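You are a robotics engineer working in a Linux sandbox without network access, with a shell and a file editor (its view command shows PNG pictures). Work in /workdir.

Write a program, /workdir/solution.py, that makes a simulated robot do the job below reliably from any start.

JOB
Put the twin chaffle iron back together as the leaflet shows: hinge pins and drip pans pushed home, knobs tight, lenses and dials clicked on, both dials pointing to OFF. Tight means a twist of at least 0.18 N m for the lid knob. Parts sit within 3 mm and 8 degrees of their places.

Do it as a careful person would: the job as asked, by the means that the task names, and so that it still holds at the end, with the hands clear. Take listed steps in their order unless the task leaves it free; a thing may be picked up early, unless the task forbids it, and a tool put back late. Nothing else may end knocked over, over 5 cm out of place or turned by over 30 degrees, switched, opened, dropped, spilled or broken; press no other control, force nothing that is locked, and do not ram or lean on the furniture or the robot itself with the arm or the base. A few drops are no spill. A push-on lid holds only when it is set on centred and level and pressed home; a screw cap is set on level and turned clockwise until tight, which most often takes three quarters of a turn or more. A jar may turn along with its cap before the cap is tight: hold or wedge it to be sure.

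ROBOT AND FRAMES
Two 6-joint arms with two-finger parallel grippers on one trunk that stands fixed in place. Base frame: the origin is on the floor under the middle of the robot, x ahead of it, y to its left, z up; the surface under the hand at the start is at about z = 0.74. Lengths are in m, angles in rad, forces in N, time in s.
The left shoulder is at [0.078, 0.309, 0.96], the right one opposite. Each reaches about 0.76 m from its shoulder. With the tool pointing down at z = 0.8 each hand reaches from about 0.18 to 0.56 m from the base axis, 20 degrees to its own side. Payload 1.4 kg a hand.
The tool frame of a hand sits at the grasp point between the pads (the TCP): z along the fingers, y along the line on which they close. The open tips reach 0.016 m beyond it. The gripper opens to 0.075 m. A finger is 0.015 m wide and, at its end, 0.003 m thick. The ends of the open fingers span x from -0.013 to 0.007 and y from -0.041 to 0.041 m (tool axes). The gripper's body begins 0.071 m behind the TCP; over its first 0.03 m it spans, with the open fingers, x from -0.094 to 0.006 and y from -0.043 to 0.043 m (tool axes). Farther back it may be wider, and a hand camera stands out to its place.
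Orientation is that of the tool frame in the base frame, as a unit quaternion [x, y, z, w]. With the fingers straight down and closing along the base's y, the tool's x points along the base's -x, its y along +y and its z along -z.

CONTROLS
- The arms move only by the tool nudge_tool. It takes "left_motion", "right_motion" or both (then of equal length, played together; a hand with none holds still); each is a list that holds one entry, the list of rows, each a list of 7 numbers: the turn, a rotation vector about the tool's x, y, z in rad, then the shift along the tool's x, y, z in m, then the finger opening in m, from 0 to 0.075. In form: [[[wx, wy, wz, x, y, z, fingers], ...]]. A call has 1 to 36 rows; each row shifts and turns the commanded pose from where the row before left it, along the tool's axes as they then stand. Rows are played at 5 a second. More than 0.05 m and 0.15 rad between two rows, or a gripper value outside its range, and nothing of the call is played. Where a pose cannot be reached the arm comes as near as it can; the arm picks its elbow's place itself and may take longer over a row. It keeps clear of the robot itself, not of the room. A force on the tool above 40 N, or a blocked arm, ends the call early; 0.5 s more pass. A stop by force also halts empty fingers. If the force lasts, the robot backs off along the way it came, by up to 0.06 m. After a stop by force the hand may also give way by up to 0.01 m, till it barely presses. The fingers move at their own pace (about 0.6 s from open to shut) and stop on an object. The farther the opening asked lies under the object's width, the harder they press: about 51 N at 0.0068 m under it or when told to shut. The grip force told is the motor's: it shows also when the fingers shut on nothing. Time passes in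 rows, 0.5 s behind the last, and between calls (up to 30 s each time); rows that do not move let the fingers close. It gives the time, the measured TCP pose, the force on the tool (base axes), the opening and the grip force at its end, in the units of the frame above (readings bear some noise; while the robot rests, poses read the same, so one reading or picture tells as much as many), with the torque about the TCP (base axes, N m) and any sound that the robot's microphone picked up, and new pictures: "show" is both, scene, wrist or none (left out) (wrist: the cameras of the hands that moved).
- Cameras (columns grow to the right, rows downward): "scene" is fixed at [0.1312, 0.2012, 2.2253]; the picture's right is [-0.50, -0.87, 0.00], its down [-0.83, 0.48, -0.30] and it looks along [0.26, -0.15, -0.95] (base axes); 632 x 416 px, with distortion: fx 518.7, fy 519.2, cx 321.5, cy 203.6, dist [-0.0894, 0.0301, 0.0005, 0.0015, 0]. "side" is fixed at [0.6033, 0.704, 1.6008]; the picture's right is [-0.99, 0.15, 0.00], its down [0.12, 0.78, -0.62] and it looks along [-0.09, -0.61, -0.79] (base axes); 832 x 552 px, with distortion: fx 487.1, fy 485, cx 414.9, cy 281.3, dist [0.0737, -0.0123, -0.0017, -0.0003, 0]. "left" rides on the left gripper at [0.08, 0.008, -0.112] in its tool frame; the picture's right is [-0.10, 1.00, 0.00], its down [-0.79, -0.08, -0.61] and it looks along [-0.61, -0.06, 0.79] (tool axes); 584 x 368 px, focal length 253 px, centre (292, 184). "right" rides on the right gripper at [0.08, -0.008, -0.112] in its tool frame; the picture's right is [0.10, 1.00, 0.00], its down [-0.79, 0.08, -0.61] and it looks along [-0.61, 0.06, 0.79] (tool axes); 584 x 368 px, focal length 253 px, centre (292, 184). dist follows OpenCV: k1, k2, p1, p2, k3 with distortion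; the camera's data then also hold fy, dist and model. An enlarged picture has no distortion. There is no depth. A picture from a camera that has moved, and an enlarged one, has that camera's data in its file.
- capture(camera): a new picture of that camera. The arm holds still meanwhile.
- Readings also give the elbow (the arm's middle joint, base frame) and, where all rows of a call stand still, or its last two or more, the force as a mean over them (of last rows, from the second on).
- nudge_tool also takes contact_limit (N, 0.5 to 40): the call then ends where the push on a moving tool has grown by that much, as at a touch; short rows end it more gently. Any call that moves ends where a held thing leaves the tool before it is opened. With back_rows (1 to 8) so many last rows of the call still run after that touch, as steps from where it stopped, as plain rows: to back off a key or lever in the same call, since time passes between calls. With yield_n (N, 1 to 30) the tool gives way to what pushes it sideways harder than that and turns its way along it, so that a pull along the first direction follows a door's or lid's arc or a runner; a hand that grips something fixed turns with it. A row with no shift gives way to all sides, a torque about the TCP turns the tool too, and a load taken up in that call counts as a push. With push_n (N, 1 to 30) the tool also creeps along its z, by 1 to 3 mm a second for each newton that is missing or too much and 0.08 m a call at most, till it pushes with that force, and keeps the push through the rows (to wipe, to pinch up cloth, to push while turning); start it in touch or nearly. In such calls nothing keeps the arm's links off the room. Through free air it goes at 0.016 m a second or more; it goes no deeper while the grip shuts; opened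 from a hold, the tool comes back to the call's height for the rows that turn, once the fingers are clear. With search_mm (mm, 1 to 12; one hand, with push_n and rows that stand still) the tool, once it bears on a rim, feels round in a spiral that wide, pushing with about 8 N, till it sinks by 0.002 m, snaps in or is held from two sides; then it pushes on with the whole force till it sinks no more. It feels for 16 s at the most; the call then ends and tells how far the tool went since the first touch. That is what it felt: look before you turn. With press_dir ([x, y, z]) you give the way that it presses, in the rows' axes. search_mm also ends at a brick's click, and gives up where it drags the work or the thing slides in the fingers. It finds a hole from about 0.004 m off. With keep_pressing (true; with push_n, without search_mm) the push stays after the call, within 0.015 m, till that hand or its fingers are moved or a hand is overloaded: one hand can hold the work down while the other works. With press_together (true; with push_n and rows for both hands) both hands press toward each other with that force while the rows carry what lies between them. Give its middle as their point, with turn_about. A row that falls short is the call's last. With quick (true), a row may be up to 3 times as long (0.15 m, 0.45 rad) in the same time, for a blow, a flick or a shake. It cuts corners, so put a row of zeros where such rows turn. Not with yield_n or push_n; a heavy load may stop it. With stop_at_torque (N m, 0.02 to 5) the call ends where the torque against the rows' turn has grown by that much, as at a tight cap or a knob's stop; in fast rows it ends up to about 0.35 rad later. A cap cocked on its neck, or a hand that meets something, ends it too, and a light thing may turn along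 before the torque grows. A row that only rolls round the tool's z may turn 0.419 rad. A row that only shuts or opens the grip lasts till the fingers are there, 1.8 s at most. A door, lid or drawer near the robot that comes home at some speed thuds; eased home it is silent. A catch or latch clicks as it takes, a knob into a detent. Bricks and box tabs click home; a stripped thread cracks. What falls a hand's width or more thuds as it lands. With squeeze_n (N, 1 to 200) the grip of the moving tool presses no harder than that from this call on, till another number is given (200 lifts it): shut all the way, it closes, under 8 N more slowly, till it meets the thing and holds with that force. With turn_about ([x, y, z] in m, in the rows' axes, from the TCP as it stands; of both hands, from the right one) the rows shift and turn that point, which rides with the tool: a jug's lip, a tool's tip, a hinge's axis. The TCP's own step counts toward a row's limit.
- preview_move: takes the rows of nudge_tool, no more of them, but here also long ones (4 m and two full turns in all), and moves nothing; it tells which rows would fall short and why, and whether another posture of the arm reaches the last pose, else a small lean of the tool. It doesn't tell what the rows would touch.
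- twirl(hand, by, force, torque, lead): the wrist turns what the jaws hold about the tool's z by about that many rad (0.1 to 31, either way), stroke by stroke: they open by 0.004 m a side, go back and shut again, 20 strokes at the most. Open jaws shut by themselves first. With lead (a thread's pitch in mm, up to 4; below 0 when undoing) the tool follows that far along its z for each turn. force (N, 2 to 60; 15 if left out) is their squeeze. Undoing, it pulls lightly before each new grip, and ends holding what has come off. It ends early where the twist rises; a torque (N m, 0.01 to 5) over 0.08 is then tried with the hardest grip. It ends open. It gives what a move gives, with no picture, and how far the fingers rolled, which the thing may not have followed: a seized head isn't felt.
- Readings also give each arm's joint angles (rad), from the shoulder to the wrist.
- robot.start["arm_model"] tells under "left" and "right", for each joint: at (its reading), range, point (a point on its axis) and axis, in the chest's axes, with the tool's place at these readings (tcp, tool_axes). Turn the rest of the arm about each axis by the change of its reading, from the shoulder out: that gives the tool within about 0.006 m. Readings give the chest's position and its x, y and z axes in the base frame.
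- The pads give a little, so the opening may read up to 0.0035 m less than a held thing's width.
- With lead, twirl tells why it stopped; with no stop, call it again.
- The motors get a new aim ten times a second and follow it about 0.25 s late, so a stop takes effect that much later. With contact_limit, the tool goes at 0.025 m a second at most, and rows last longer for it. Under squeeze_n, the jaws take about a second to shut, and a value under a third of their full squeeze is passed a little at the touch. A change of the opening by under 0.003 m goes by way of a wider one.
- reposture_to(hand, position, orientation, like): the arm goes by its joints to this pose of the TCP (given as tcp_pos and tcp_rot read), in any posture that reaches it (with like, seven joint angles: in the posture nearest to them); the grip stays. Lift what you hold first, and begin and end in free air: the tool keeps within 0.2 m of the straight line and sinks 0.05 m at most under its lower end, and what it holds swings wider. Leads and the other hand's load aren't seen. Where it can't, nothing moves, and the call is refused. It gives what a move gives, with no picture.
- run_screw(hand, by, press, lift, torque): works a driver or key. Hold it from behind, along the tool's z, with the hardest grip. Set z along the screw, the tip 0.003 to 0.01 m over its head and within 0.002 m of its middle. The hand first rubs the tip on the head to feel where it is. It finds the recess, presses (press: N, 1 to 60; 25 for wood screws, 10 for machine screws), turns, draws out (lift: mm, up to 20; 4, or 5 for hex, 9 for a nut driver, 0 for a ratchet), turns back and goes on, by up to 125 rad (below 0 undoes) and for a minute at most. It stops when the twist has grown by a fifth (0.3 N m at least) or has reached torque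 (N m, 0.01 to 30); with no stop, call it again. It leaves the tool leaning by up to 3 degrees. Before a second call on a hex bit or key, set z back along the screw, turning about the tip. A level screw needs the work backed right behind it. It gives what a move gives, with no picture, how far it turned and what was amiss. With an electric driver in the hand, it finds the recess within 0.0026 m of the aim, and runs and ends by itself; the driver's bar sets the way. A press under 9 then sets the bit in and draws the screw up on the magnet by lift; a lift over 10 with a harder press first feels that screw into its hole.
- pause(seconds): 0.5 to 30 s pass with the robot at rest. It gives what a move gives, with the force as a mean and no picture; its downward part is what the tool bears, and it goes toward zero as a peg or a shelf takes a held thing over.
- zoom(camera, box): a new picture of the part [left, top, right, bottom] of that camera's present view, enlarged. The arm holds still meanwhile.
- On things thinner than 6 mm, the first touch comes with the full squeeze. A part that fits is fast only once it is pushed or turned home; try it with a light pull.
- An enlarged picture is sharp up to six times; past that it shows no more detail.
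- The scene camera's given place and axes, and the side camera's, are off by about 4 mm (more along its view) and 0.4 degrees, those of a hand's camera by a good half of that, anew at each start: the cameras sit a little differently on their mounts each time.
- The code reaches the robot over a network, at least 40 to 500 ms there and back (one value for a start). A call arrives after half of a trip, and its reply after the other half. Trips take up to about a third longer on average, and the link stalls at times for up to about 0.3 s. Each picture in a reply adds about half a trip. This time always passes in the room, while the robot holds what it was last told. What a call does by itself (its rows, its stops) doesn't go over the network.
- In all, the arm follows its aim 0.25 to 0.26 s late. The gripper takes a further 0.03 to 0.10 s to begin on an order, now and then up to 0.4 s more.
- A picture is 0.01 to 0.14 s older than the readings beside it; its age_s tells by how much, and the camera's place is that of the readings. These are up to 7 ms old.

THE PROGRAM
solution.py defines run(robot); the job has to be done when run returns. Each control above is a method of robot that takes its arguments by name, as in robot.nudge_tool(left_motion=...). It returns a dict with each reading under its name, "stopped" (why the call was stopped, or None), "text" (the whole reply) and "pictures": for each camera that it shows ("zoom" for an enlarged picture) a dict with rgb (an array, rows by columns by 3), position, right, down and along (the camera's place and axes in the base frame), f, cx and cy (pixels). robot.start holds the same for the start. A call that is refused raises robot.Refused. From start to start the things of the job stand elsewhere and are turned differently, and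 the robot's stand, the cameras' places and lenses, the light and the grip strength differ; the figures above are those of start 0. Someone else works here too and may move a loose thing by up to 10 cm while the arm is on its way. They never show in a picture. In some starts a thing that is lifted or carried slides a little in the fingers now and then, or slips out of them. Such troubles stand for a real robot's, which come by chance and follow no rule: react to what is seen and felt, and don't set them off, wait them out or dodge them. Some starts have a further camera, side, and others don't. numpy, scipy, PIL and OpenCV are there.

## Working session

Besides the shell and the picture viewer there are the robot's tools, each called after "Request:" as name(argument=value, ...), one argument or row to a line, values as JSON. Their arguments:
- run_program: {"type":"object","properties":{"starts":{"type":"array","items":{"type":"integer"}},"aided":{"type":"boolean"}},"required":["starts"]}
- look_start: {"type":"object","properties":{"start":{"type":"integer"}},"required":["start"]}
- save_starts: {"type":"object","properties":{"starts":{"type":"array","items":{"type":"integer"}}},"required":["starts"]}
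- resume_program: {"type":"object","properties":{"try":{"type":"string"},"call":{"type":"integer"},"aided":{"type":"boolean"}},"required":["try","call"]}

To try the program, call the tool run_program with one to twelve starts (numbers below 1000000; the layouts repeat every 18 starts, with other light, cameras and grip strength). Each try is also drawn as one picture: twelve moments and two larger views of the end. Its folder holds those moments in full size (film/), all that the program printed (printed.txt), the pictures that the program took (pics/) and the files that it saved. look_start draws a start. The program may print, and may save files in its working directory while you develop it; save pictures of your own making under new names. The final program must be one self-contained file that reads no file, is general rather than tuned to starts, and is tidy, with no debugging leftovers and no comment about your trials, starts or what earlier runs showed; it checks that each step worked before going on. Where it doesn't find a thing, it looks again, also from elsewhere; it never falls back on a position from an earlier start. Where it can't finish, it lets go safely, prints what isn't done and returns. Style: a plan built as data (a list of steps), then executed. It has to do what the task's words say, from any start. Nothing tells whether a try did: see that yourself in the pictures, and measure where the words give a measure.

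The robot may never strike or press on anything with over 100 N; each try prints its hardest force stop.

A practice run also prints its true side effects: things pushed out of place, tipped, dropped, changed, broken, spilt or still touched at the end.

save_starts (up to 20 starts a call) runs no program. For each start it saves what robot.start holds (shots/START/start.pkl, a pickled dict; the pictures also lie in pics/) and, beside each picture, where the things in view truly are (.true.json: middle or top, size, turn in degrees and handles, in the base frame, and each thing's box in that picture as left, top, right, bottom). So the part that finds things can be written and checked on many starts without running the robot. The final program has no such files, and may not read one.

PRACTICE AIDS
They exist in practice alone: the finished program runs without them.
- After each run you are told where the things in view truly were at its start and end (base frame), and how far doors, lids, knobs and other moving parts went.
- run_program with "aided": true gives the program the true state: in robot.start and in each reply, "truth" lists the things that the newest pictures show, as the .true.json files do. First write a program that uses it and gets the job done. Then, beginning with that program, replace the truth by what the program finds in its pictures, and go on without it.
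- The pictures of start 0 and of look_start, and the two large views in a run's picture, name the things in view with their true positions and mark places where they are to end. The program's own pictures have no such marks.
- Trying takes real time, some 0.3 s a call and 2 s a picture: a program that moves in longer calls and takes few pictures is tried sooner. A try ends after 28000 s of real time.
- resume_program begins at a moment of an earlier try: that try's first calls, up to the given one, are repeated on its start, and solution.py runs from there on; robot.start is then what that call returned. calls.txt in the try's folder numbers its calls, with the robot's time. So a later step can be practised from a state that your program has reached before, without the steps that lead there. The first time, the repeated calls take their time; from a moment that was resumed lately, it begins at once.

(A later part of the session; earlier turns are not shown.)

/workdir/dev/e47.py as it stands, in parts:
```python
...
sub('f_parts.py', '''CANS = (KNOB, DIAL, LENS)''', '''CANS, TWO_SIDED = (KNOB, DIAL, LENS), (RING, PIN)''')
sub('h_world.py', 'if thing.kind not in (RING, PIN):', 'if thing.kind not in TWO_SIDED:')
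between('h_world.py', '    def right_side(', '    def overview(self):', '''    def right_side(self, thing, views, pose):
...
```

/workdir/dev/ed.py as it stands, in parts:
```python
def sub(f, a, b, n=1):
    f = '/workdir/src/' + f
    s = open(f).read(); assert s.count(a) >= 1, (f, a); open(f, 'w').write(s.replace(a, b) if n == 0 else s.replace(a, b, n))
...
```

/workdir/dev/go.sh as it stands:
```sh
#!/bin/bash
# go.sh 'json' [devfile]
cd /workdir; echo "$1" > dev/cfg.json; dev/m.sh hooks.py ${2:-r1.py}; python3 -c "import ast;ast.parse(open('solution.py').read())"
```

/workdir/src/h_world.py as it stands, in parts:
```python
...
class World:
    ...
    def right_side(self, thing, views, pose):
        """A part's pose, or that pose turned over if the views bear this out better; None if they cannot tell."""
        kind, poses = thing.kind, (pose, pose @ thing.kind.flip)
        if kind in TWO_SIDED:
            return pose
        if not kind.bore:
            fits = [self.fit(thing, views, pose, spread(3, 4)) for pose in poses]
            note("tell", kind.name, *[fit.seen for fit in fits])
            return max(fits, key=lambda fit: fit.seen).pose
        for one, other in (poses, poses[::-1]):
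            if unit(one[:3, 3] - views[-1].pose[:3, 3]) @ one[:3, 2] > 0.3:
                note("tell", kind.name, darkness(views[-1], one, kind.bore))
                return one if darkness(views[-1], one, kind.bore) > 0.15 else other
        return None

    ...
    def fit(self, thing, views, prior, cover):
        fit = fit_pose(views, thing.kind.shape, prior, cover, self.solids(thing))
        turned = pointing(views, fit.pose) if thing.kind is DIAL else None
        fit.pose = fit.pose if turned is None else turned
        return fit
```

```bash
cd /workdir; cat src/e_arm.py; cat dev/hooks.py dev/r1.py; cat dev/q6.py
```

```text
# ---------------------------------------------------------------- one arm

STIFFNESS = np.array([80.0, 80.0, 80.0, 10.0, 10.0, 10.0])
WIDE = 0.075


def quaternion_turn(quaternion):
    x, y, z, w = quaternion
    return rotation(unit([x, y, z]) * 2 * math.atan2(math.sqrt(x * x + y * y + z * z), w))


def turn_quaternion(matrix):
    vector = rotation_vector(matrix)
    angle = np.linalg.norm(vector)
    return [*(unit(vector) * math.sin(angle / 2)), math.cos(angle / 2)]


def weight_torques(side, joints):
    """Rough torques (N m) that the arm's own weight puts on its joints."""
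    pose, points, axes = chain(side, joints)
    masses = np.array([0.0, 1.3, 1.0, 0.45, 0.4, 0.65])
    middles = np.vstack([(points[:4] + points[1:5]) / 2, points[4] + np.outer((0.02, 0.08), pose[:3, 2])])
    beyond = np.cumsum(masses[::-1])[::-1]
    moment = np.cumsum((middles * masses[:, None])[::-1], 0)[::-1] - points * beyond[:, None]
    return 9.81 * (moment[:, 0] * axes[:, 1] - moment[:, 1] * axes[:, 0])


class Calibration:
    """Where the tool truly is for given joint readings: a Kalman filter over the arm's hidden errors.

    The state holds, for each joint, an offset, a sag under weight, a scale error, play and a passing
    error, and then the errors of the arm's foot and of the tool's seat.
    """
    MIDDLE = np.array([0.0, 0.4, 1.6, 0.7, 1.57, 0.0])
    JOINTS, PASSING, FOOT, SEAT = slice(0, 30), slice(24, 30), slice(30, 36), slice(36, 42)
    DRIFT = np.array([1.0, 1.0, 1.0, 1.8, 1.8, 1.8]) * 1e-3

    def __init__(self, side):
        self.side, self.state, self.way = side, np.zeros(42), np.zeros(6)
        self.state[6:24] = np.array([0, 0.7, 0, 5, 5, 0, 0, -1, 0, 0, -5, 0, -2.3, -0.5, -0.2, -0.3, -0.7, -0.4]) * 1e-3
        self.cover = np.diag(np.r_[[0.03] * 6, 0, 1e-3, 2e-3, 5e-3, 4e-3, 2e-3, [4e-3] * 6, [6e-4] * 6,
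                                   self.DRIFT, [6e-3] * 3, 6e-3, 0.015, 6e-3, [2e-3] * 3, [5e-3] * 3] ** 2)

    def terms(self, joints):
        return np.hstack([np.diag(t) for t in (np.ones(6), weight_torques(self.side, joints),
                                                joints - self.MIDDLE, self.way, np.ones(6))])

    def errors(self, joints):
        return self.terms(joints) @ self.state[self.JOINTS]

    def ends(self):
        foot = shift(shoulder(self.side))
        return twisted(foot, self.state[self.FOOT]) @ inverse(foot), twisted(np.eye(4), self.state[self.SEAT])

    def tool(self, joints):
        """The true tool pose and how it changes with the state."""
        foot, seat = self.ends()
        pose, points, axes = chain(self.side, joints + self.errors(joints))
        slope = np.hstack([jacobian(points, axes, pose[:3, 3]) @ self.terms(joints),
                           carry_twist(pose[:3, 3] - shoulder(self.side)), np.kron(np.eye(2), pose[:3, :3])])
        return foot @ pose @ seat, slope

    def true_joints(self, poses):
        foot, seat = self.ends()
        return solve_joints(self.side, inverse(foot) @ poses @ inverse(seat))

    def room(self, poses):
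        """The room to spare, for the joints and from the robot's body, at each of these true tool poses."""
        true = self.true_joints(poses)
        read = true - self.errors(self.MIDDLE)
        room = np.minimum(joint_room(true), joint_room(read))
        near = (room > 0) & (poses[..., 0, 3] < 0.42)
        gaps = np.minimum(body_gap(poses[near]) + 3 * MM, body_gap(chain(self.side, read[near])[0]) - 3 * MM)
        room[near] = np.minimum(room[near], 10 * gaps)
        return room

    def joints(self, pose):
        """The joint readings at which the tool is truly at this pose."""
        true = self.true_joints(pose)
        return true - self.errors(true - self.errors(true))

    def take_up_play(self, change):
        self.way = np.clip(self.way + change / 3e-3, -1, 1)

    def moved(self, distance):
        """The passing errors are forgotten as the joints move on."""
        keep = np.ones(42)
        keep[self.PASSING] = 0.9 * math.exp(-distance / 0.4)
        self.state *= keep
        self.cover *= np.outer(keep, keep)
        self.cover[self.PASSING, self.PASSING] += np.diag(self.DRIFT ** 2 * (1 - keep[self.PASSING] ** 2))

    def update(self, joints, seen, info):
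        """Takes in a tool pose that was seen with this information matrix."""
        before = self.state.copy()
        for _ in range(3):
            pose, slope = self.tool(joints)
            gain = self.cover @ slope.T @ np.linalg.solve(info @ slope @ self.cover @ slope.T + np.eye(6), info)
            self.state = before + gain @ (twist_between(pose, seen) + slope @ (self.state - before))
        self.cover -= gain @ slope @ self.cover
        self.cover = 0.5 * (self.cover + self.cover.T) + np.diag(np.r_[[2e-4] * 6, np.zeros(36)] ** 2)


class Lag:
    """How far the joints stay behind their commands: a Kalman filter over their sags, their frictions and the load's weight."""
    SCATTER = np.diag([0.9e-3, 3e-3, 1.3e-3, 1.8e-3, 0.8e-3, 1e-3]) ** 2
    WOBBLE = spread(0.55, 0.11)
    DRIFT = np.diag(np.r_[0.5, 1.5, 1.5, 1.5, 0.5, 0.5, [0.2] * 6, 0] * 1e-3) ** 2

    def __init__(self):
        self.state = np.array([0, -2, -1.5, 0, 0, 0, 3.7, 13.5, 7.5, 6, 4.3, 5.5, 0]) * 1e-3
        self.cover = np.diag(np.array([1, 3, 3, 3, 1, 1, 1, 2, 2, 2, 1, 1, 0]) * 1e-3) ** 2

    def weigh(self, newtons, doubt):
        self.cover[-1] = self.cover[:, -1] = 0
        self.state[-1], self.cover[-1, -1] = newtons, doubt ** 2

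    def learn(self, terms, lags, going, slope):
        """Takes in the lags of the joints that were going; the slope is that of the tool's pose by the joints."""
        noise = np.linalg.inv(slope.T @ np.linalg.solve(self.WOBBLE, slope) + np.eye(6) / 0.04 ** 2) + self.SCATTER
        terms, miss = terms[going], (lags - terms @ self.state)[going]
        trust = np.linalg.inv(terms @ self.cover @ terms.T + noise[going][:, going])
        gain = self.cover @ terms.T @ trust / max(1.0, miss @ trust @ miss / 15)
        self.state += gain @ miss
        self.cover -= gain @ terms @ self.cover


class Arm:
    """Moves one arm in true poses, allowing for its hidden errors, soft joints and friction."""
    STILL = np.array([0.6, 1.0, 1.2, 2.0, 2.0, 3.0]) * 1e-3

    def __init__(self, robot, name):
        self.robot, self.name, self.side = robot, name, 1 if name == "left" else -1
        self.calibration, self.lag = Calibration(self.side), Lag()
        self.opening, self.joints, self.burden, self.heard = WIDE, None, np.zeros(3), ""
        self.read(robot.start)
        self.aim, self.in_step, self.jolted = self.joints.copy(), False, False

    def read(self, reply):
        pose = shift(np.array(reply[self.name + "_tcp_pos"], float))
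        pose[:3, :3] = quaternion_turn(reply[self.name + "_tcp_rot"])
        joints = np.array(reply[self.name + "_joint angles"], float)[[0, 1, 3, 4, 5, 6]]
        rough, points, axes = chain(self.side, joints)
        slope, trust = jacobian(points, axes, rough[:3, 3]), np.array([100, 100, 100, 2, 2, 2.0])
        joints += np.linalg.solve(slope.T * trust @ slope + np.eye(6), slope.T * trust @ twist_between(rough, pose))
        if self.joints is not None:
            self.calibration.moved(np.linalg.norm(joints - self.joints))
        self.joints, self.reply, self.width = joints, reply, float(reply[self.name + "_width"])

    @property
    def pose(self):
        return self.calibration.tool(self.joints)[0]

    def fall_in_step(self, joints):
        """Goes to these joint angles by an absolute move, after which the commanded pose is known."""
        pose = chain(self.side, joints)[0]
        self.read(self.robot.reposture_to(hand=self.name, position=pose[:3, 3].tolist(),
                                          orientation=[float(v) for v in turn_quaternion(pose[:3, :3])],
                                          like=np.insert(joints, 2, 0.0).tolist()))
        self.aim, self.in_step, self.jolted = joints.copy(), True, False

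    def play(self, aims, opening=None, **options):
        """Plays commanded joint angles, a row each. A stop is a setback, and leaves the commanded pose only roughly known."""
        self.opening = self.opening if opening is None else float(np.clip(opening, 0, WIDE))
        rows, last, before = [], self.aim, chain(self.side, self.aim)[0]
        for aim in np.clip(aims, JOINT_LOW + 0.003, JOINT_HIGH - 0.003):
            step = np.abs(aim - last)
            size = twist_between(before, chain(self.side, aim)[0])
            count = math.ceil(max(np.linalg.norm(size[:3]) / 0.044, np.linalg.norm(size[3:]) / 0.135, step.max() / 0.25, 1))
            for share in np.arange(1, count + 1) / count:
                pose = chain(self.side, last + share * (aim - last))[0]
                change = inverse(before) @ pose
                rows.append([*rotation_vector(change[:3, :3]).tolist(), *change[:3, 3].tolist(), self.opening])
                before = pose
            last = aim
        for first in range(0, len(rows), 36):
            more = options if first + 36 >= len(rows) else {}
            self.read(self.robot.nudge_tool(**{self.name + "_motion": [rows[first:first + 36]]}, **more))
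            self.heard += "".join(row for row in self.reply["text"].splitlines() if row.startswith("heard"))
            short = "out of reach" in self.reply["text"]
            if self.reply["stopped"] or short:
                self.aim, self.jolted = self.joints.copy(), True
                self.in_step = "now the measured one" in str(self.reply["stopped"])
                if self.reply["stopped"] or np.abs(last - self.joints).max() > 0.12:
                    raise Setback(f"the {self.name} arm was stopped: {self.reply['stopped'] or 'out of reach'}")
                return
        self.aim = last

    def yielding(self, joints, wrench, at):
        """How far the commanded joints must lead to put this force and torque on a point (in tool axes)."""
        pose, points, axes = chain(self.side, joints)
        return jacobian(points, axes, apply(pose, at)).T @ wrench / STIFFNESS

    def lag_terms(self, joints, ways):
        return np.c_[np.eye(6), np.diag(ways), self.yielding(joints, np.r_[UP, 0, 0, 0], self.burden)]

    def follow(self, poses, wrench=None, at=(0, 0, 0), **options):
        """Passes true tool poses, a row each, leading each joint by its lag in the way that it goes.

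        A wrench, built up over the first rows, presses on a point given in tool axes. With none the arm is
        in free air, and its lag is learnt.
        """
        if not self.in_step:
            self.fall_in_step(self.joints + self.lag.state[:6])
        aims, start, reached, ways = [], self.joints, self.joints, np.zeros(6)
        for i, pose in enumerate(poses):
            change = self.calibration.joints(pose) - reached
            going = np.abs(change) > self.STILL
            self.calibration.take_up_play(going * change)
            ways = np.where(going, np.sign(change), ways)
            reached = np.where(going, self.calibration.joints(pose), reached)
            push = 0 if wrench is None else self.yielding(reached, wrench, at) * min((i + 1) / min(len(poses), 6), 1)
            aims.append(reached + self.lag_terms(reached, ways) @ self.lag.state + push)
        self.play(aims + aims[-1:], **options)
        self.lag.cover += Lag.DRIFT * min(0.02 + np.linalg.norm(self.joints - start), 1)
        if wrench is None and apart(self.pose, poses[-1]) > 0.03:
            raise Setback(f"the {self.name} arm is held back")
        if wrench is None and ways.any() and not self.jolted:
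            pose, points, axes = chain(self.side, self.joints)
            self.lag.learn(self.lag_terms(self.joints, ways), self.aim - self.joints, ways != 0, jacobian(points, axes, pose[:3, 3]))


import pickle, time, os, sys, json
np.set_printoptions(precision=1, suppress=True, linewidth=200)
exec(open('/workdir/dev/tools.py').read())
LOG = open('log.txt', 'w')
CTX = {'n': 0, 'calls': 0, 't': 0, 'truth': None}
CFG = json.load(open('/workdir/dev/cfg.json'))
def log(*a):
    print(*a, file=LOG, flush=True)
def mmv(t):
    return np.r_[t[:3] * 1e3, t[3:] / DEG].round(1) if len(t) == 6 else (np.asarray(t) * 1e3).round(1)
class Counted:
    def __init__(self, robot):
        self._r = robot; self.start = robot.start; self.Refused = robot.Refused
    def __getattr__(self, name):
        f = getattr(self._r, name)
        def call(**k):
            CTX['calls'] += 1
            r = f(**k); CTX['t'] = r.get('time', CTX['t'])
            if r.get('truth'): CTX['truth'] = r['truth']
            for l in r['text'].split('\n'):
                if not l.startswith(('left', 'right', 'time', 'chest', 'stops so', 'stopped')) and name in ('nudge_tool', 'pause'): log('   TEXT', l[:200])
            if 'reach' in r['text'] and name != 'preview_move': log('   REACH', [l[:400] for l in r['text'].split('\n') if 'reach' in l])
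            return r
        return call
def note(what, *a):
    if what == 'TRACED':
        t = a[0]; W = CTX['job'].world; mid = 0.5 * (t.kind.shape.hull.min(0) + t.kind.shape.hull.max(0))
        log('  TRACED', t.kind.name, 'rel', ((apply(t.pose, mid) - W.base.pose[:3, 3]) * 1e3).round(0), 'tilt %.0f yaw %.0f' % (tilt_of(t.pose) / DEG, yaw_of(t.pose) / DEG), f't={CTX["t"]:.0f} cpu={time.process_time():.0f}')
    elif what == 'fall':
        thing, sightings, merit, agreed = a; CTX['n'] += 1; J = CTX['job']; os.makedirs('f', exist_ok=True); os.makedirs('o', exist_ok=True)
        mid = 0.5 * (thing.kind.shape.hull.min(0) + thing.kind.shape.hull.max(0))
        log(f' fall #{CTX["n"]} {thing.kind.name} merit={merit:.2f} agreed={agreed} rel', ((apply(thing.pose, mid) - J.world.base.pose[:3, 3]) * 1e3).round(0), 'tilt %.0f' % (tilt_of(thing.pose) / DEG))
        views = sightings[-1][0]; v = views[0 if len(sightings) == 1 else 1]
        pickle.dump(dict(kind=thing.kind.name, fit=thing.pose, things=[(t.kind.name, t.pose) for t in J.world.things if t is not thing], views=[(v.rgb, v.focal, v.centre, v.pose) for v in views[:2]]), open(f'f/{CTX["n"]:03d}.pkl', 'wb'))
        cv2.imwrite(f'o/{CTX["n"]:03d}.jpg', np.hstack([overlay(v, [(thing.kind.shape, thing.pose)], others=J.world.solids(thing)) for v in views[:2]])[..., ::-1], [1, 92])
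        if len(sightings) == 1 and CTX['robot'].start.get('truth'):
            CTX['robot'].capture(camera='scene'); b = [t for t in CTX['truth'] if 'base' in t['name']]
            for t in CTX['truth']:
                if b and KINDS.get(t['name']) is thing.kind: log('    true', t['name'], ((np.array(t['centre']) - np.r_[b[0]['centre'][:2], TABLE]) * 1e3).round(0), 'tilt', t['tilt'], 'yaw', t['yaw'])
    elif a and isinstance(a[0], Thing):
        thing, views, fit, shows = a; CTX['n'] += 1
        sd = np.sqrt(np.diag(fit.cover))
        (CFG.get('fits', 1) or fit.seen < 0.4 or what in ('seated', 'fall')) and log(f' {what} #{CTX["n"]} {thing.kind.name} seen={fit.seen:.2f} n={fit.count} shows={shows if shows is None else round(float(shows),2)} d', mmv(twist_between(thing.pose, fit.pose)), 'sd', mmv(sd)[:3])
        if CFG.get('pics') and (CFG['pics'] > 1 or what in ('seated', 'fall') or fit.seen < 0.5):
            os.makedirs('o', exist_ok=True); J = CTX['job']
            h = min(J.hands, key=lambda h: np.linalg.norm(h.pose[:3, 3] - views[0].pose[:3, 3]))
            others = [h.solid] + J.world.solids(thing)
            cv2.imwrite(f'o/{CTX["n"]:03d}.jpg', np.hstack([overlay(v, [(thing.kind.shape, fit.pose)], others=others) for v in views])[..., ::-1], [1, 92])
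    elif what == 'move':
        st, m = a
        log(f'MOVE t={CTX["t"]:.0f} {st}', m and (m.hand.name, round(float(m.cost), 1), m.thing.pose[:2, 3].round(3).tolist(), 'DRAG' if m.dragged else 'grip', int(m.grip), 'tilt', round(math.degrees(math.acos(-(m.grips or m.thing.kind.grips).poses[m.grip][2, 2]))), m.stopover is not None and (m.stopover[:2, 3].round(2).tolist(), round(tilt_of(m.stopover) / DEG))))
    elif what == 'survey':
        log('  survey', ' '.join('%s(%.0f,%.0f)' % (n.split()[-1], p[0] * 1e3, p[1] * 1e3) for n, p in a[0]))
        if CTX['robot'].start.get('truth'):
            CTX['robot'].capture(camera='scene')
            P = np.array([apply(t.pose, 0.5 * (t.kind.shape.hull.min(0) + t.kind.shape.hull.max(0))) for t in CTX['job'].world.things])
            b = [t for t in CTX['truth'] if 'base' in t['name']]
            if b: P[:, :2] += b[0]['centre'][:2] - P[0, :2]
            for t in CTX['truth']:
                if np.linalg.norm(P - t['centre'], axis=1).min() > 0.012 or (t['tilt'] > 4 and 'pin' not in t['name']): log('  TRUTH-ODD', t['name'], t['centre'], 'yaw', t['yaw'], 'tilt', t['tilt'])
    elif what == 'truth':
        truth(*a)
    elif what == 'text':
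        if CFG.get('text'): log(a[0])
    else:
        what == 'SETBACK' and not isinstance(a[1], Setback) and log(__import__('traceback').format_exc())
        log(' ', what, *[mmv(x) if isinstance(x, np.ndarray) else round(float(x), 2) if isinstance(x, float) else x for x in a], *([f't={CTX["t"]:.0f} call={CTX["calls"]}'] if what.isupper() else []))
def truth(camera='scene', only=''):
    if not CTX['robot'].start.get('truth'): return
    CTX['robot'].capture(camera=camera); out = []
    b = [t for t in CTX['truth'] if 'base' in t['name']]
    if not b: return log('  TRUTH no base')
    B = CTX['job'].world.base.pose.copy(); B[:2, 3] = b[0]['centre'][:2]
    for t in CTX['truth']:
        c = apply(inverse(B), t['centre']) * 1e3
        if abs(c[0]) < 160 and abs(c[1]) < 140 and 'base' not in t['name'] and re.search(only, t['name']):
            out.append('%s(%.0f,%.0f,%.0f|%s)' % (t['name'].replace('waffle ', '').replace('iron ', ''), *c, '%.0f,%.0f' % (wrap(t['yaw'] * DEG - yaw_of(B)) / DEG, t['tilt'])))
    log('  TRUTH', b[0]['centre'][:2], *out)
import re
_look = Hand.look
def look(self):
    before = self.pose; v = _look(self)
    if CFG.get('v', 0) or not v.located: log(f'    look {self.name} located={v.located} innov', mmv(twist_between(before, self.pose)))
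    return v
Hand.look = look
_follow = Arm.follow
def follow(self, poses, wrench=None, *a, **k):
    try:
        return _follow(self, poses, wrench, *a, **k)
    finally:
        r = self.reply
        if CFG.get('v', 0) or r['stopped']: log(f'    {"press" if wrench is not None else "follow"} {self.name[0]} t={r["time"]:.0f} n={len(poses)} err', mmv(twist_between(poses[-1], self.pose)), 'lag', ((self.aim - self.joints) * 1e3).round(0), 'F', np.array(r[self.name + '_wrist_force']).round(0), 'w=%.1f' % (self.width * 1e3), r['stopped'] or '')
Arm.follow = follow
_travel = Hand.travel
RNG = np.random.default_rng(int.from_bytes(os.getcwd().encode(), 'little') % 100003)
def travel(self, goal, *a, **k):
    if self.load and CTX.get('drops', 0) > 0 and apart(goal, self.pose) > 0.12:
        CTX['drops'] -= 1
        def cut(poses, opening=None):
            del self.follow
            n = int(np.clip(len(poses) * RNG.uniform(0.4, 0.95), 2, len(poses) - 3))
            self.follow(poses[:n]); self.follow(poses[n:n + 3], opening=self.width + 0.012)
            log('  DROPPED', self.load.kind.name, 'rel', ((self.load.pose - self.world.base.pose)[:3, 3] * 1e3).round(0))
            raise Setback('dropped on purpose')
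        self.follow = cut
    try:
        return _travel(self, goal, *a, **k)
    finally:
        self.__dict__.pop('follow', None)
Hand.travel = travel
def _named():
    d = {k: v for k, v in globals().items() if isinstance(v, Kind) or (isinstance(v, type) and v.__module__ == Kind.__module__)}
    d.update({f'step{i}': s for i, s in enumerate(PLAN)}); d['robot'] = CTX['robot']
    return d
def save_state(job, name):
    ids = {id(v): k for k, v in _named().items()}
    class P(pickle.Pickler):
        def persistent_id(self, o): return ids.get(id(o))
    m = job.world.map; job.world.map = None
    if not os.path.exists('map.pkl'):
        with open('map.pkl', 'wb') as f: P(f).dump(m)
    for h in job.hands: h.reply = {k: v for k, v in h.reply.items() if k != 'pictures'}
    with open(f'{name}.pkl', 'wb') as f: P(f).dump((job, CTX['calls']))
    job.world.map = m
    log(f'STATE {name} call={CTX["calls"]} t={CTX["t"]:.0f} cpu={time.process_time():.0f}')
def load_state(path):
    d = _named()
    class U(pickle.Unpickler):
        def persistent_load(self, k): return d[k]
    job, CTX['calls'] = U(open(path, 'rb')).load()
    job.world.map = U(open(os.path.join(os.path.dirname(path), 'map.pkl'), 'rb')).load()
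    return job
def run(robot):
    CTX['robot'] = robot = Counted(robot)
    if CFG.get('resume'):
        job = CTX['job'] = load_state('/workdir/runs/%s/s%d.pkl' % tuple(CFG['resume'])); first = CFG['resume'][1]
    else:
        job = CTX['job'] = Job(robot); first = 0
    Job.TRIES = CFG.get('tries', Job.TRIES)
    for i in CFG.get('steps') or range(first, CFG.get('last', len(SCHEDULE))):
        if i: save_state(job, f's{i}')
        CTX['drops'] = int(i not in (0, 3) and RNG.random() < CFG.get('drop', 0))
        if not job.execute(SCHEDULE[i]):
            log('GAVEUP', SCHEDULE[i].name); print('GAVEUP', SCHEDULE[i].name); break
    save_state(job, f's{i+1}')
    CTX['drops'] = 0
    if not CFG.get('stay'): job.leave(); truth()
    import resource
    log('END t=%.0f cpu=%.0f mem=%d' % (CTX['t'], time.process_time(), resource.getrusage(0).ru_maxrss / 1e3))
from sh0 import *
import sh0
K={k.name:k for k in KINDS.values()}
res={}
for f in sorted(glob.glob('/workdir/runs/03[24]*/f/*.pkl')):
    d=pickle.load(open(f,'rb')); k=K[d['kind']]
    if d.get('hand',1) is None or d['views'][0][0].shape[1]!=584 or k in TWO_SIDED: continue
    W=World(None); W.things=[Thing(K[n],p) for n,p in d['things']]; t=Thing(k,d['fit'])
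    vs=[View(dict(rgb=r,f=fo,cx=c[0]+.5,cy=c[1]+.5),p,[(hand_shape(d['hand'][0]),d['hand'][1])] if d.get('hand') else ()) for r,fo,c,p in d['views']]
    g=W.fit(t,vs,t.pose,spread(1,1))
    if g.seen<0.42 or g.count<100: continue
    out=[]; sh0.note=lambda *a:out.append('/'.join('%.2f'%x for x in a[2:]))
    p=W.right_side(t,vs,g.pose)
    res.setdefault(k.name,[]).append('%s:%.0f>%s %s'%(f[23:25]+f[-8:-4],tilt_of(g.pose)/DEG,'?' if p is None else round(tilt_of(p)/DEG),' '.join(out)))
for k,v in res.items(): print(k,' | '.join(v))
```

```bash
cd /workdir; cp -r src /tmp/src_bak7; cd dev; cat > e48.py <<'EOF'
from ed import *
sub('h_world.py', '''            return max(fits, key=lambda fit: fit.seen).pose
''', '''            return fits[int(fits[1].seen > fits[0].seen + 0.12)].pose
''')
sub('h_world.py', '''kind.bore) > 0.15 else other''', '''kind.bore) > 0.07 + 0.18 * abs(one[2, 2]) else other''')
EOF
cat ed.py; python3 e48.py; python3 q6.py; cd ..; dev/go.sh '{"drop":0.0,"pics":1,"fits":0}'
```

```text
def sub(f, a, b, n=1):
    f = '/workdir/src/' + f
    s = open(f).read(); assert s.count(a) >= 1, (f, a); open(f, 'w').write(s.replace(a, b) if n == 0 else s.replace(a, b, n))
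def between(f, a, b, new):
    f = '/workdir/src/' + f
    s = open(f).read(); i = s.index(a); j = s.index(b, i) if b else len(s); open(f, 'w').write(s[:i] + new + s[j:])
lower plate 11/038:0>0 0.69/0.42 | 11/048:0>0 0.79/0.70 | 12/023:0>180 0.54/0.96 | 12/024:3>3 0.49/0.51 | 12/025:36>36 0.80/0.35 | 12/057:2>178 0.44/0.70 | 12/074:35>145 0.44/0.68 | 12/109:2>178 0.43/0.68 | 12/144:2>178 0.47/0.73 | 12/173:2>178 0.47/0.69 | 12/214:2>178 0.46/0.74 | 12/244:2>178 0.49/0.76 | 13/055:22>22 0.78/0.68 | 13/078:24>24 0.80/0.77 | 14/040:0>0 0.62/0.39 | 14/062:0>0 0.81/0.75 | 15/126:22>22 0.81/0.54 | 15/172:4>4 0.70/0.68 | 16/044:0>0 0.76/0.67 | 16/057:0>0 0.76/0.68 | 4//032:0>0 0.59/0.43 | 30/006:178>178 0.59/0.33 | 30/012:0>0 0.68/0.60
teal lid 11/082:43>43 0.68/0.67 | 14/119:47>47 0.63/0.40 | 15/247:1>1 0.69/0.32 | 17/118:1>1 0.68/0.35 | 4//104:30>30 0.72/0.62 | 31/003:0>0 0.69/0.46
upper plate 12/282:1>1 0.62/0.22 | 12/365:1>1 0.60/0.22 | 12/394:1>1 0.61/0.21 | 12/412:1>1 0.62/0.24 | 13/134:0>0 0.65/0.22 | 14/084:3>3 0.59/0.28 | 17/055:30>30 0.57/0.24 | 17/083:24>24 0.60/0.22 | 17/092:21>21 0.60/0.21 | 4//067:9>9 0.67/0.20 | 33/006:0>0 0.63/0.26
lid knob 13/225:106>?  | 13/227:34>?  | 13/255:1>1 0.04 | 13/280:1>1 0.06 | 13/318:1>1 0.09 | 13/352:1>1 0.05 | 13/376:1>1 0.09 | 14/193:27>27 0.03 | 15/388:52>?  | 15/439:90>?  | 16/160:1>1 0.04 | 16/236:37>37 0.05 | 16/237:35>35 0.07 | 16/242:2>178 1.52 | 16/264:2>178 0.62 | 16/284:2>178 0.73 | 16/312:2>178 0.69 | 16/332:2>178 0.69 | 16/364:2>178 0.65 | 4//021:0>0 0.05 | 4//174:1>1 0.13 | 4//180:0>0 0.09 | 4//186:1>1 0.12 | 28/006:85>85 0.05 | 28/012:2>178 0.64 | 28/018:85>85 0.83
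heat dial 14/281:0>0 -0.09 | 15/691:0>0 0.03 | 29/006:89>89 0.68 | 29/012:0>180 1.15 | 29/018:1>179 0.92 | 29/024:89>? 
lamp lens 15/490:6>174 1.12 | 15/491:2>178 0.99 | 15/525:3>177 0.91 | 15/555:3>177 1.50 | 15/585:4>176 0.96 | 15/615:3>177 0.92 | 15/645:4>176 0.95 | 15/661:4>176 1.00 | 15/677:90>?  | 17/240:85>85 0.14 | 17/242:85>85 0.16 | 17/244:86>94 0.04 | 17/245:86>?  | 17/247:85>85 0.13 | 17/249:85>85 0.13 | 17/251:86>86 0.14 | 17/253:86>86 0.13 | 17/255:85>85 0.16 | 17/257:85>85 0.11 | 4//251:92>?  | 4//253:93>?  | 4//255:86>?  | 4//257:93>?  | 4//259:93>?  | 4//261:93>?  | 4//263:86>?  | 4//265:87>?  | 4//267:93>?  | 27/006:86>?  | 27/012:89>?  | 27/018:14>166 0.47 | 27/024:15>165 0.49 | 27/030:86>86 0.35 | 27/036:2>2 -0.01 | 27/042:89>89 0.12 | 27/048:1>1 0.00 | 27/054:86>? 
yellow lid 16/121:44>44 0.67/0.65
```

Request:
run_program(
  starts=[36,37,38,39,40,41,42,43,44],
  aided=true,
)

```text
start 36: the program ran to its end; ended at 2300 s after 1085 calls; force stops 0; side effects: none; picture: runs/040_start36/film.png
truly, at the start (base frame, m): twin chaffle iron base middle [0.534, -0.02, 0.781], turned -90.0 degrees; heating ring middle [0.285, 0.144, 0.744], turned 142.0 degrees; lower waffle plate middle [0.539, 0.222, 0.748], turned 67.0 degrees; upper waffle plate middle [0.372, 0.323, 0.764], turned -7.0 degrees; teal iron lid middle [0.528, 0.407, 0.755], turned 173.0 degrees; hinge pin middle [0.375, 0.088, 0.748], turned 110.0 degrees; drip pan middle [0.688, 0.21, 0.75], turned -26.0 degrees; heating ring middle [0.312, -0.166, 0.744], turned 93.0 degrees; lower waffle plate middle [0.438, -0.28, 0.748], turned -4.0 degrees; upper waffle plate middle [0.348, -0.453, 0.764], turned 109.0 degrees; yellow iron lid middle [0.521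, -0.482, 0.755], turned -10.0 degrees; hinge pin middle [0.683, 0.015, 0.748], turned 127.0 degrees; drip pan middle [0.658, -0.325, 0.75], turned -169.0 degrees; lid knob middle [0.37, 0.21, 0.75], turned 142.0 degrees; heat dial middle [0.321, -0.052, 0.749], turned -154.0 degrees; lamp lens middle [0.35, 0.15, 0.747], turned -93.0 degrees
truly, at the end (base frame, m): twin chaffle iron base middle [0.534, -0.149, 0.781], turned -88.0 degrees; heating ring middle [0.546, -0.074, 0.778], turned -143.0 degrees; lower waffle plate middle [0.533, -0.224, 0.792], turned -88.0 degrees; upper waffle plate middle [0.562, -0.223, 0.82], turned -88.0 degrees; teal iron lid middle [0.559, -0.074, 0.817], turned -87.0 degrees; hinge pin middle [0.62, -0.063, 0.811], turned -88.0 degrees; drip pan middle [0.449, -0.225, 0.76], turned -88.0 degrees; heating ring middle [0.551, -0.221, 0.778], turned 24.0 degrees; lower waffle plate middle [0.527, -0.077, 0.792], turned -88.0 degrees; upper waffle plate middle [0.556, -0.073, 0.82], turned -88.0 degrees; yellow iron lid middle [0.565, -0.222, 0.817], turned -87.0 degrees; hinge pin middle [0.627, -0.229, 0.811], turned 92.0 degrees; drip pan middle [0.444, -0.077, 0.76], turned -88.0 degrees; lid knob middle [0.552, -0.223, 0.843], turned 68.0 degrees; heat dial middle [0.457, -0.272, 0.783], turned -90.0 degrees; lamp lens middle [0.453, -0.18, 0.781], turned 156.0 degrees

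start 37: the program ran to its end; ended at 1936 s after 983 calls; force stops 0; side effects: none; picture: runs/040_start37/film.png
truly, at the start (base frame, m): twin chaffle iron base middle [0.596, -0.064, 0.781], turned -86.0 degrees; heating ring middle [0.344, 0.214, 0.744], turned -134.0 degrees; lower waffle plate middle [0.562, 0.164, 0.748], turned -91.0 degrees; upper waffle plate middle [0.371, 0.357, 0.764], turned 48.0 degrees; teal iron lid middle [0.714, 0.356, 0.755], turned -17.0 degrees; hinge pin middle [0.499, 0.35, 0.748], turned 89.0 degrees; drip pan middle [0.711, 0.164, 0.75], turned -171.0 degrees; heating ring middle [0.386, 0.037, 0.744], turned 180.0 degrees; lower waffle plate middle [0.57, -0.311, 0.748], turned -70.0 degrees; upper waffle plate middle [0.402, -0.532, 0.764], turned -160.0 degrees; yellow iron lid middle [0.719, -0.538, 0.755], turned 152.0 degrees; hinge pin middle [0.566, -0.484, 0.748], turned -106.0 degrees; drip pan middle [0.739, -0.312, 0.75], turned 79.0 degrees; lid knob middle [0.367, 0.132, 0.75], turned 175.0 degrees; heat dial middle [0.351, -0.153, 0.749], turned 111.0 degrees; lamp lens middle [0.321, -0.013, 0.747], turned 111.0 degrees
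truly, at the end (base frame, m): twin chaffle iron base middle [0.596, -0.064, 0.781], turned -86.0 degrees; heating ring middle [0.617, -0.137, 0.778], turned 175.0 degrees; lower waffle plate middle [0.588, 0.009, 0.792], turned -85.0 degrees; upper waffle plate middle [0.616, 0.011, 0.82], turned -86.0 degrees; teal iron lid middle [0.618, 0.011, 0.817], turned -85.0 degrees; hinge pin middle [0.679, 0.025, 0.811], turned -86.0 degrees; drip pan middle [0.503, 0.002, 0.76], turned -86.0 degrees; heating ring middle [0.606, 0.011, 0.778], turned 129.0 degrees; lower waffle plate middle [0.598, -0.138, 0.792], turned -85.0 degrees; upper waffle plate middle [0.626, -0.135, 0.82], turned -87.0 degrees; yellow iron lid middle [0.629, -0.136, 0.817], turned -85.0 degrees; hinge pin middle [0.692, -0.14, 0.811], turned 94.0 degrees; drip pan middle [0.514, -0.146, 0.76], turned -86.0 degrees; lid knob middle [0.606, 0.011, 0.843], turned 83.0 degrees; heat dial middle [0.524, -0.19, 0.783], turned -83.0 degrees; lamp lens middle [0.512, -0.043, 0.781], turned 26.0 degrees

start 38: the program ran to its end; ended at 2126 s after 935 calls; force stops 0; side effects: none; picture: runs/040_start38/film.png
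truly, at the start (base frame, m): twin chaffle iron base middle [0.523, -0.08, 0.781], turned -93.0 degrees; heating ring middle [0.325, 0.137, 0.744], turned -99.0 degrees; lower waffle plate middle [0.471, 0.153, 0.748], turned 90.0 degrees; upper waffle plate middle [0.342, 0.35, 0.764], turned 143.0 degrees; teal iron lid middle [0.553, 0.355, 0.755], turned 2.0 degrees; hinge pin middle [0.666, 0.127, 0.748], turned -64.0 degrees; drip pan middle [0.678, 0.261, 0.75], turned 86.0 degrees; heating ring middle [0.327, -0.02, 0.744], turned -119.0 degrees; lower waffle plate middle [0.476, -0.321, 0.748], turned -98.0 degrees; upper waffle plate middle [0.404, -0.529, 0.764], turned -56.0 degrees; yellow iron lid middle [0.588, -0.558, 0.755], turned 160.0 degrees; hinge pin middle [0.708, -0.415, 0.748], turned 25.0 degrees; drip pan middle [0.64, -0.312, 0.75], turned -132.0 degrees; lid knob middle [0.361, 0.221, 0.75], turned 129.0 degrees; heat dial middle [0.318, -0.281, 0.749], turned 168.0 degrees; lamp lens middle [0.28, 0.052, 0.747], turned 126.0 degrees
truly, at the end (base frame, m): twin chaffle iron base middle [0.523, -0.08, 0.781], turned -93.0 degrees; heating ring middle [0.534, -0.154, 0.778], turned 169.0 degrees; lower waffle plate middle [0.516, -0.154, 0.792], turned -92.0 degrees; upper waffle plate middle [0.543, -0.156, 0.82], turned -93.0 degrees; teal iron lid middle [0.554, -0.008, 0.817], turned -92.0 degrees; hinge pin middle [0.616, -0.002, 0.811], turned -93.0 degrees; drip pan middle [0.431, -0.15, 0.76], turned -93.0 degrees; heating ring middle [0.541, -0.006, 0.778], turned 173.0 degrees; lower waffle plate middle [0.522, -0.006, 0.792], turned -92.0 degrees; upper waffle plate middle [0.55, -0.008, 0.82], turned -93.0 degrees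; yellow iron lid middle [0.548, -0.156, 0.817], turned -93.0 degrees; hinge pin middle [0.608, -0.168, 0.811], turned 86.0 degrees; drip pan middle [0.439, -0.003, 0.76], turned -93.0 degrees; lid knob middle [0.533, -0.156, 0.843], turned 58.0 degrees; heat dial middle [0.435, -0.196, 0.783], turned -96.0 degrees; lamp lens middle [0.44, -0.104, 0.781], turned 165.0 degrees

start 39: the program ran to its end; ended at 2196 s after 1112 calls; force stops 0; side effects: none; picture: runs/040_start39/film.png
truly, at the start (base frame, m): twin chaffle iron base middle [0.579, 0.024, 0.781], turned 0.0 degrees; heating ring middle [0.356, 0.052, 0.744], turned 16.0 degrees; lower waffle plate middle [0.473, 0.311, 0.748], turned -84.0 degrees; upper waffle plate middle [0.358, 0.5, 0.764], turned 13.0 degrees; teal iron lid middle [0.688, 0.496, 0.755], turned -106.0 degrees; hinge pin middle [0.458, 0.198, 0.748], turned 12.0 degrees; drip pan middle [0.665, 0.329, 0.75], turned 13.0 degrees; heating ring middle [0.339, -0.252, 0.744], turned -10.0 degrees; lower waffle plate middle [0.509, -0.221, 0.748], turned 19.0 degrees; upper waffle plate middle [0.423, -0.45, 0.764], turned 10.0 degrees; yellow iron lid middle [0.688, -0.426, 0.755], turned -151.0 degrees; hinge pin middle [0.408, -0.331, 0.748], turned -174.0 degrees; drip pan middle [0.64, -0.246, 0.75], turned -179.0 degrees; lid knob middle [0.534, 0.185, 0.75], turned -50.0 degrees; heat dial middle [0.383, -0.06, 0.749], turned 3.0 degrees; lamp lens middle [0.32, 0.212, 0.747], turned 67.0 degrees
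truly, at the end (base frame, m): twin chaffle iron base middle [0.579, 0.024, 0.781], turned 0.0 degrees; heating ring middle [0.504, 0.039, 0.778], turned 103.0 degrees; lower waffle plate middle [0.653, 0.018, 0.792], turned 0.0 degrees; upper waffle plate middle [0.504, 0.048, 0.82], turned -1.0 degrees; teal iron lid middle [0.505, 0.052, 0.817], turned 0.0 degrees; hinge pin middle [0.497, 0.115, 0.811], turned 0.0 degrees; drip pan middle [0.504, -0.064, 0.76], turned 0.0 degrees; heating ring middle [0.652, 0.037, 0.778], turned 42.0 degrees; lower waffle plate middle [0.505, 0.019, 0.792], turned 0.0 degrees; upper waffle plate middle [0.652, 0.049, 0.82], turned -1.0 degrees; yellow iron lid middle [0.653, 0.051, 0.817], turned 0.0 degrees; hinge pin middle [0.662, 0.114, 0.811], turned 180.0 degrees; drip pan middle [0.652, -0.065, 0.76], turned 0.0 degrees; lid knob middle [0.504, 0.038, 0.843], turned -114.0 degrees; heat dial middle [0.458, -0.057, 0.783], turned -2.0 degrees; lamp lens middle [0.606, -0.059, 0.781], turned 19.0 degrees

start 40: the program ran to its end; ended at 2247 s after 1072 calls; force stops 0; side effects: none; picture: runs/040_start40/film.png
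truly, at the start (base frame, m): twin chaffle iron base middle [0.579, -0.065, 0.781], turned 177.0 degrees; heating ring middle [0.488, 0.098, 0.744], turned -174.0 degrees; lower waffle plate middle [0.488, 0.21, 0.748], turned -91.0 degrees; upper waffle plate middle [0.396, 0.437, 0.764], turned 91.0 degrees; teal iron lid middle [0.566, 0.389, 0.755], turned 109.0 degrees; hinge pin middle [0.694, 0.333, 0.748], turned 126.0 degrees; drip pan middle [0.657, 0.171, 0.75], turned -174.0 degrees; heating ring middle [0.371, -0.093, 0.744], turned 94.0 degrees; lower waffle plate middle [0.487, -0.272, 0.748], turned -82.0 degrees; upper waffle plate middle [0.383, -0.437, 0.764], turned -6.0 degrees; yellow iron lid middle [0.598, -0.476, 0.755], turned 175.0 degrees; hinge pin middle [0.524, -0.366, 0.748], turned 7.0 degrees; drip pan middle [0.651, -0.277, 0.75], turned -154.0 degrees; lid knob middle [0.364, -0.161, 0.75], turned 119.0 degrees; heat dial middle [0.325, 0.168, 0.749], turned -5.0 degrees; lamp lens middle [0.293, -0.011, 0.747], turned -118.0 degrees
truly, at the end (base frame, m): twin chaffle iron base middle [0.544, -0.04, 0.781], turned 174.0 degrees; heating ring middle [0.47, -0.046, 0.778], turned -165.0 degrees; lower waffle plate middle [0.618, -0.043, 0.792], turned 173.0 degrees; upper waffle plate middle [0.467, -0.057, 0.82], turned 174.0 degrees; teal iron lid middle [0.615, -0.075, 0.817], turned 174.0 degrees; hinge pin middle [0.451, -0.12, 0.811], turned -6.0 degrees; drip pan middle [0.626, 0.04, 0.76], turned 174.0 degrees; heating ring middle [0.617, -0.062, 0.778], turned 122.0 degrees; lower waffle plate middle [0.47, -0.029, 0.792], turned 174.0 degrees; upper waffle plate middle [0.615, -0.07, 0.82], turned 173.0 degrees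; yellow iron lid middle [0.468, -0.059, 0.817], turned 174.0 degrees; hinge pin middle [0.616, -0.138, 0.811], turned 174.0 degrees; drip pan middle [0.481, 0.056, 0.76], turned 174.0 degrees; lid knob middle [0.616, -0.06, 0.843], turned 29.0 degrees; heat dial middle [0.434, 0.055, 0.783], turned 173.0 degrees; lamp lens middle [0.581, 0.039, 0.781], turned -45.0 degrees

start 41: the program ran to its end; ended at 3656 s after 1833 calls; force stops 1, the hardest at 40 N; side effects: none; picture: runs/040_start41/film.png
truly, at the start (base frame, m): twin chaffle iron base middle [0.56, -0.006, 0.781], turned -89.0 degrees; heating ring middle [0.315, 0.222, 0.744], turned -147.0 degrees; lower waffle plate middle [0.542, 0.324, 0.748], turned -84.0 degrees; upper waffle plate middle [0.378, 0.479, 0.764], turned 49.0 degrees; teal iron lid middle [0.602, 0.519, 0.755], turned -68.0 degrees; hinge pin middle [0.36, 0.343, 0.748], turned 137.0 degrees; drip pan middle [0.748, 0.341, 0.75], turned -19.0 degrees; heating ring middle [0.32, -0.2, 0.744], turned -37.0 degrees; lower waffle plate middle [0.456, -0.233, 0.748], turned 93.0 degrees; upper waffle plate middle [0.406, -0.433, 0.764], turned -113.0 degrees; yellow iron lid middle [0.711, -0.4, 0.755], turned -88.0 degrees; hinge pin middle [0.704, 0.043, 0.748], turned 98.0 degrees; drip pan middle [0.592, -0.271, 0.75], turned -76.0 degrees; lid knob middle [0.382, 0.009, 0.75], turned 171.0 degrees; heat dial middle [0.303, 0.075, 0.749], turned -171.0 degrees; lamp lens middle [0.381, 0.264, 0.747], turned 14.0 degrees
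truly, at the end (base frame, m): twin chaffle iron base middle [0.553, -0.128, 0.781], turned -86.0 degrees; heating ring middle [0.561, -0.053, 0.778], turned -84.0 degrees; lower waffle plate middle [0.543, -0.054, 0.792], turned -86.0 degrees; upper waffle plate middle [0.583, -0.201, 0.82], turned -85.0 degrees; teal iron lid middle [0.574, -0.052, 0.817], turned -86.0 degrees; hinge pin middle [0.636, -0.038, 0.811], turned -86.0 degrees; drip pan middle [0.47, -0.207, 0.76], turned -86.0 degrees; lower waffle plate middle [0.554, -0.203, 0.792], turned -86.0 degrees; yellow iron lid middle [0.586, -0.2, 0.817], turned -86.0 degrees; hinge pin middle [0.648, -0.205, 0.811], turned 93.0 degrees; drip pan middle [0.46, -0.06, 0.76], turned -86.0 degrees; lid knob middle [0.56, -0.054, 0.843], turned 86.0 degrees; heat dial middle [0.479, -0.253, 0.783], turned -88.0 degrees; lamp lens middle [0.473, -0.161, 0.781], turned -86.0 degrees; lid knob middle [0.573, -0.202, 0.843], turned 15.0 degrees; heat dial middle [0.463, -0.014, 0.783], turned -87.0 degrees

start 42: the program ran to its end; ended at 2621 s after 1278 calls; force stops 0; side effects: none; picture: runs/040_start42/film.png
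truly, at the start (base frame, m): twin chaffle iron base middle [0.529, -0.057, 0.781], turned -91.0 degrees; heating ring middle [0.272, 0.257, 0.744], turned 79.0 degrees; lower waffle plate middle [0.411, 0.182, 0.748], turned -69.0 degrees; upper waffle plate middle [0.326, 0.384, 0.764], turned 89.0 degrees; teal iron lid middle [0.525, 0.4, 0.755], turned -17.0 degrees; hinge pin middle [0.544, 0.232, 0.748], turned 141.0 degrees; drip pan middle [0.641, 0.228, 0.75], turned 4.0 degrees; heating ring middle [0.315, -0.121, 0.744], turned 77.0 degrees; lower waffle plate middle [0.435, -0.289, 0.748], turned -89.0 degrees; upper waffle plate middle [0.28, -0.506, 0.764], turned -77.0 degrees; yellow iron lid middle [0.572, -0.49, 0.755], turned -82.0 degrees; hinge pin middle [0.349, -0.395, 0.748], turned -123.0 degrees; drip pan middle [0.617, -0.362, 0.75], turned 75.0 degrees; lid knob middle [0.294, 0.008, 0.75], turned 179.0 degrees; heat dial middle [0.236, -0.038, 0.749], turned 162.0 degrees; lamp lens middle [0.304, -0.219, 0.747], turned -93.0 degrees
truly, at the end (base frame, m): twin chaffle iron base middle [0.529, -0.057, 0.781], turned -91.0 degrees; heating ring middle [0.542, -0.131, 0.778], turned -10.0 degrees; lower waffle plate middle [0.523, -0.131, 0.792], turned -91.0 degrees; upper waffle plate middle [0.556, 0.016, 0.82], turned -92.0 degrees; teal iron lid middle [0.559, 0.016, 0.817], turned -91.0 degrees; hinge pin middle [0.62, 0.024, 0.811], turned -91.0 degrees; drip pan middle [0.443, 0.019, 0.76], turned -91.0 degrees; heating ring middle [0.545, 0.016, 0.778], turned 138.0 degrees; lower waffle plate middle [0.527, 0.017, 0.792], turned -92.0 degrees; upper waffle plate middle [0.551, -0.131, 0.82], turned -92.0 degrees; yellow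 iron lid middle [0.555, -0.132, 0.817], turned -90.0 degrees; hinge pin middle [0.616, -0.142, 0.811], turned 89.0 degrees; drip pan middle [0.439, -0.129, 0.76], turned -91.0 degrees; lid knob middle [0.541, -0.131, 0.843], turned 84.0 degrees; heat dial middle [0.444, -0.175, 0.783], turned -91.0 degrees; lamp lens middle [0.448, -0.027, 0.781], turned -37.0 degrees

start 43: the program ran to its end; ended at 2070 s after 1118 calls; force stops 0; side effects: none; picture: runs/040_start43/film.png
truly, at the start (base frame, m): twin chaffle iron base middle [0.534, -0.122, 0.781], turned -90.0 degrees; heating ring middle [0.35, -0.087, 0.744], turned -9.0 degrees; lower waffle plate middle [0.377, 0.125, 0.748], turned -117.0 degrees; upper waffle plate middle [0.379, 0.31, 0.764], turned -119.0 degrees; teal iron lid middle [0.554, 0.239, 0.755], turned -92.0 degrees; hinge pin middle [0.687, 0.021, 0.748], turned 0.0 degrees; drip pan middle [0.797, 0.203, 0.75], turned 169.0 degrees; heating ring middle [0.348, -0.177, 0.744], turned -110.0 degrees; lower waffle plate middle [0.446, -0.356, 0.748], turned -77.0 degrees; upper waffle plate middle [0.369, -0.529, 0.764], turned 18.0 degrees; yellow iron lid middle [0.556, -0.525, 0.755], turned -82.0 degrees; hinge pin middle [0.618, -0.329, 0.748], turned -140.0 degrees; drip pan middle [0.706, -0.502, 0.75], turned -89.0 degrees; lid knob middle [0.274, -0.201, 0.75], turned -47.0 degrees; heat dial middle [0.624, 0.126, 0.749], turned -52.0 degrees; lamp lens middle [0.288, -0.039, 0.747], turned -43.0 degrees
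truly, at the end (base frame, m): twin chaffle iron base middle [0.44, -0.176, 0.781], turned -89.0 degrees; heating ring middle [0.455, -0.102, 0.778], turned -75.0 degrees; lower waffle plate middle [0.435, -0.103, 0.792], turned -90.0 degrees; upper waffle plate middle [0.465, -0.102, 0.82], turned -89.0 degrees; teal iron lid middle [0.468, -0.102, 0.817], turned -89.0 degrees; hinge pin middle [0.532, -0.258, 0.811], turned 90.0 degrees; drip pan middle [0.353, -0.25, 0.76], turned -90.0 degrees; heating ring middle [0.456, -0.25, 0.778], turned 162.0 degrees; lower waffle plate middle [0.438, -0.251, 0.792], turned -90.0 degrees; upper waffle plate middle [0.467, -0.25, 0.82], turned -91.0 degrees; yellow iron lid middle [0.47, -0.25, 0.817], turned -90.0 degrees; hinge pin middle [0.53, -0.093, 0.811], turned -89.0 degrees; drip pan middle [0.352, -0.103, 0.76], turned -89.0 degrees; lid knob middle [0.457, -0.249, 0.843], turned -161.0 degrees; heat dial middle [0.36, -0.297, 0.783], turned -90.0 degrees; lamp lens middle [0.358, -0.149, 0.781], turned -10.0 degrees

start 44: the program ran to its end; ended at 1776 s after 888 calls; force stops 0; side effects: none; picture: runs/040_start44/film.png
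truly, at the start (base frame, m): twin chaffle iron base middle [0.471, -0.171, 0.781], turned -176.0 degrees; heating ring middle [0.218, 0.042, 0.744], turned -95.0 degrees; lower waffle plate middle [0.376, 0.121, 0.748], turned -89.0 degrees; upper waffle plate middle [0.325, 0.378, 0.764], turned -149.0 degrees; teal iron lid middle [0.699, 0.222, 0.755], turned -115.0 degrees; hinge pin middle [0.366, 0.233, 0.748], turned -60.0 degrees; drip pan middle [0.454, 0.002, 0.75], turned -103.0 degrees; heating ring middle [0.211, -0.313, 0.744], turned 135.0 degrees; lower waffle plate middle [0.35, -0.386, 0.748], turned -92.0 degrees; upper waffle plate middle [0.338, -0.592, 0.764], turned 175.0 degrees; yellow iron lid middle [0.571, -0.5, 0.755], turned -86.0 degrees; hinge pin middle [0.616, -0.356, 0.748], turned -9.0 degrees; drip pan middle [0.502, -0.362, 0.75], turned -156.0 degrees; lid knob middle [0.232, 0.214, 0.75], turned 53.0 degrees; heat dial middle [0.21, -0.059, 0.749], turned -61.0 degrees; lamp lens middle [0.218, -0.189, 0.747], turned 26.0 degrees
truly, at the end (base frame, m): twin chaffle iron base middle [0.448, -0.192, 0.781], turned -177.0 degrees; heating ring middle [0.375, -0.21, 0.778], turned 42.0 degrees; lower waffle plate middle [0.374, -0.191, 0.792], turned -177.0 degrees; upper waffle plate middle [0.376, -0.22, 0.82], turned -178.0 degrees; teal iron lid middle [0.523, -0.216, 0.817], turned -178.0 degrees; hinge pin middle [0.37, -0.286, 0.811], turned 3.0 degrees; drip pan middle [0.519, -0.1, 0.76], turned -177.0 degrees; heating ring middle [0.522, -0.202, 0.778], turned 24.0 degrees; lower waffle plate middle [0.522, -0.184, 0.792], turned -176.0 degrees; upper waffle plate middle [0.523, -0.213, 0.82], turned -178.0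 degrees; yellow iron lid middle [0.377, -0.223, 0.817], turned -177.0 degrees; hinge pin middle [0.536, -0.278, 0.811], turned -177.0 degrees; drip pan middle [0.37, -0.107, 0.76], turned -177.0 degrees; lid knob middle [0.375, -0.21, 0.843], turned -14.0 degrees; heat dial middle [0.325, -0.116, 0.783], turned -176.0 degrees; lamp lens middle [0.417, -0.111, 0.781], turned 102.0 degrees
```

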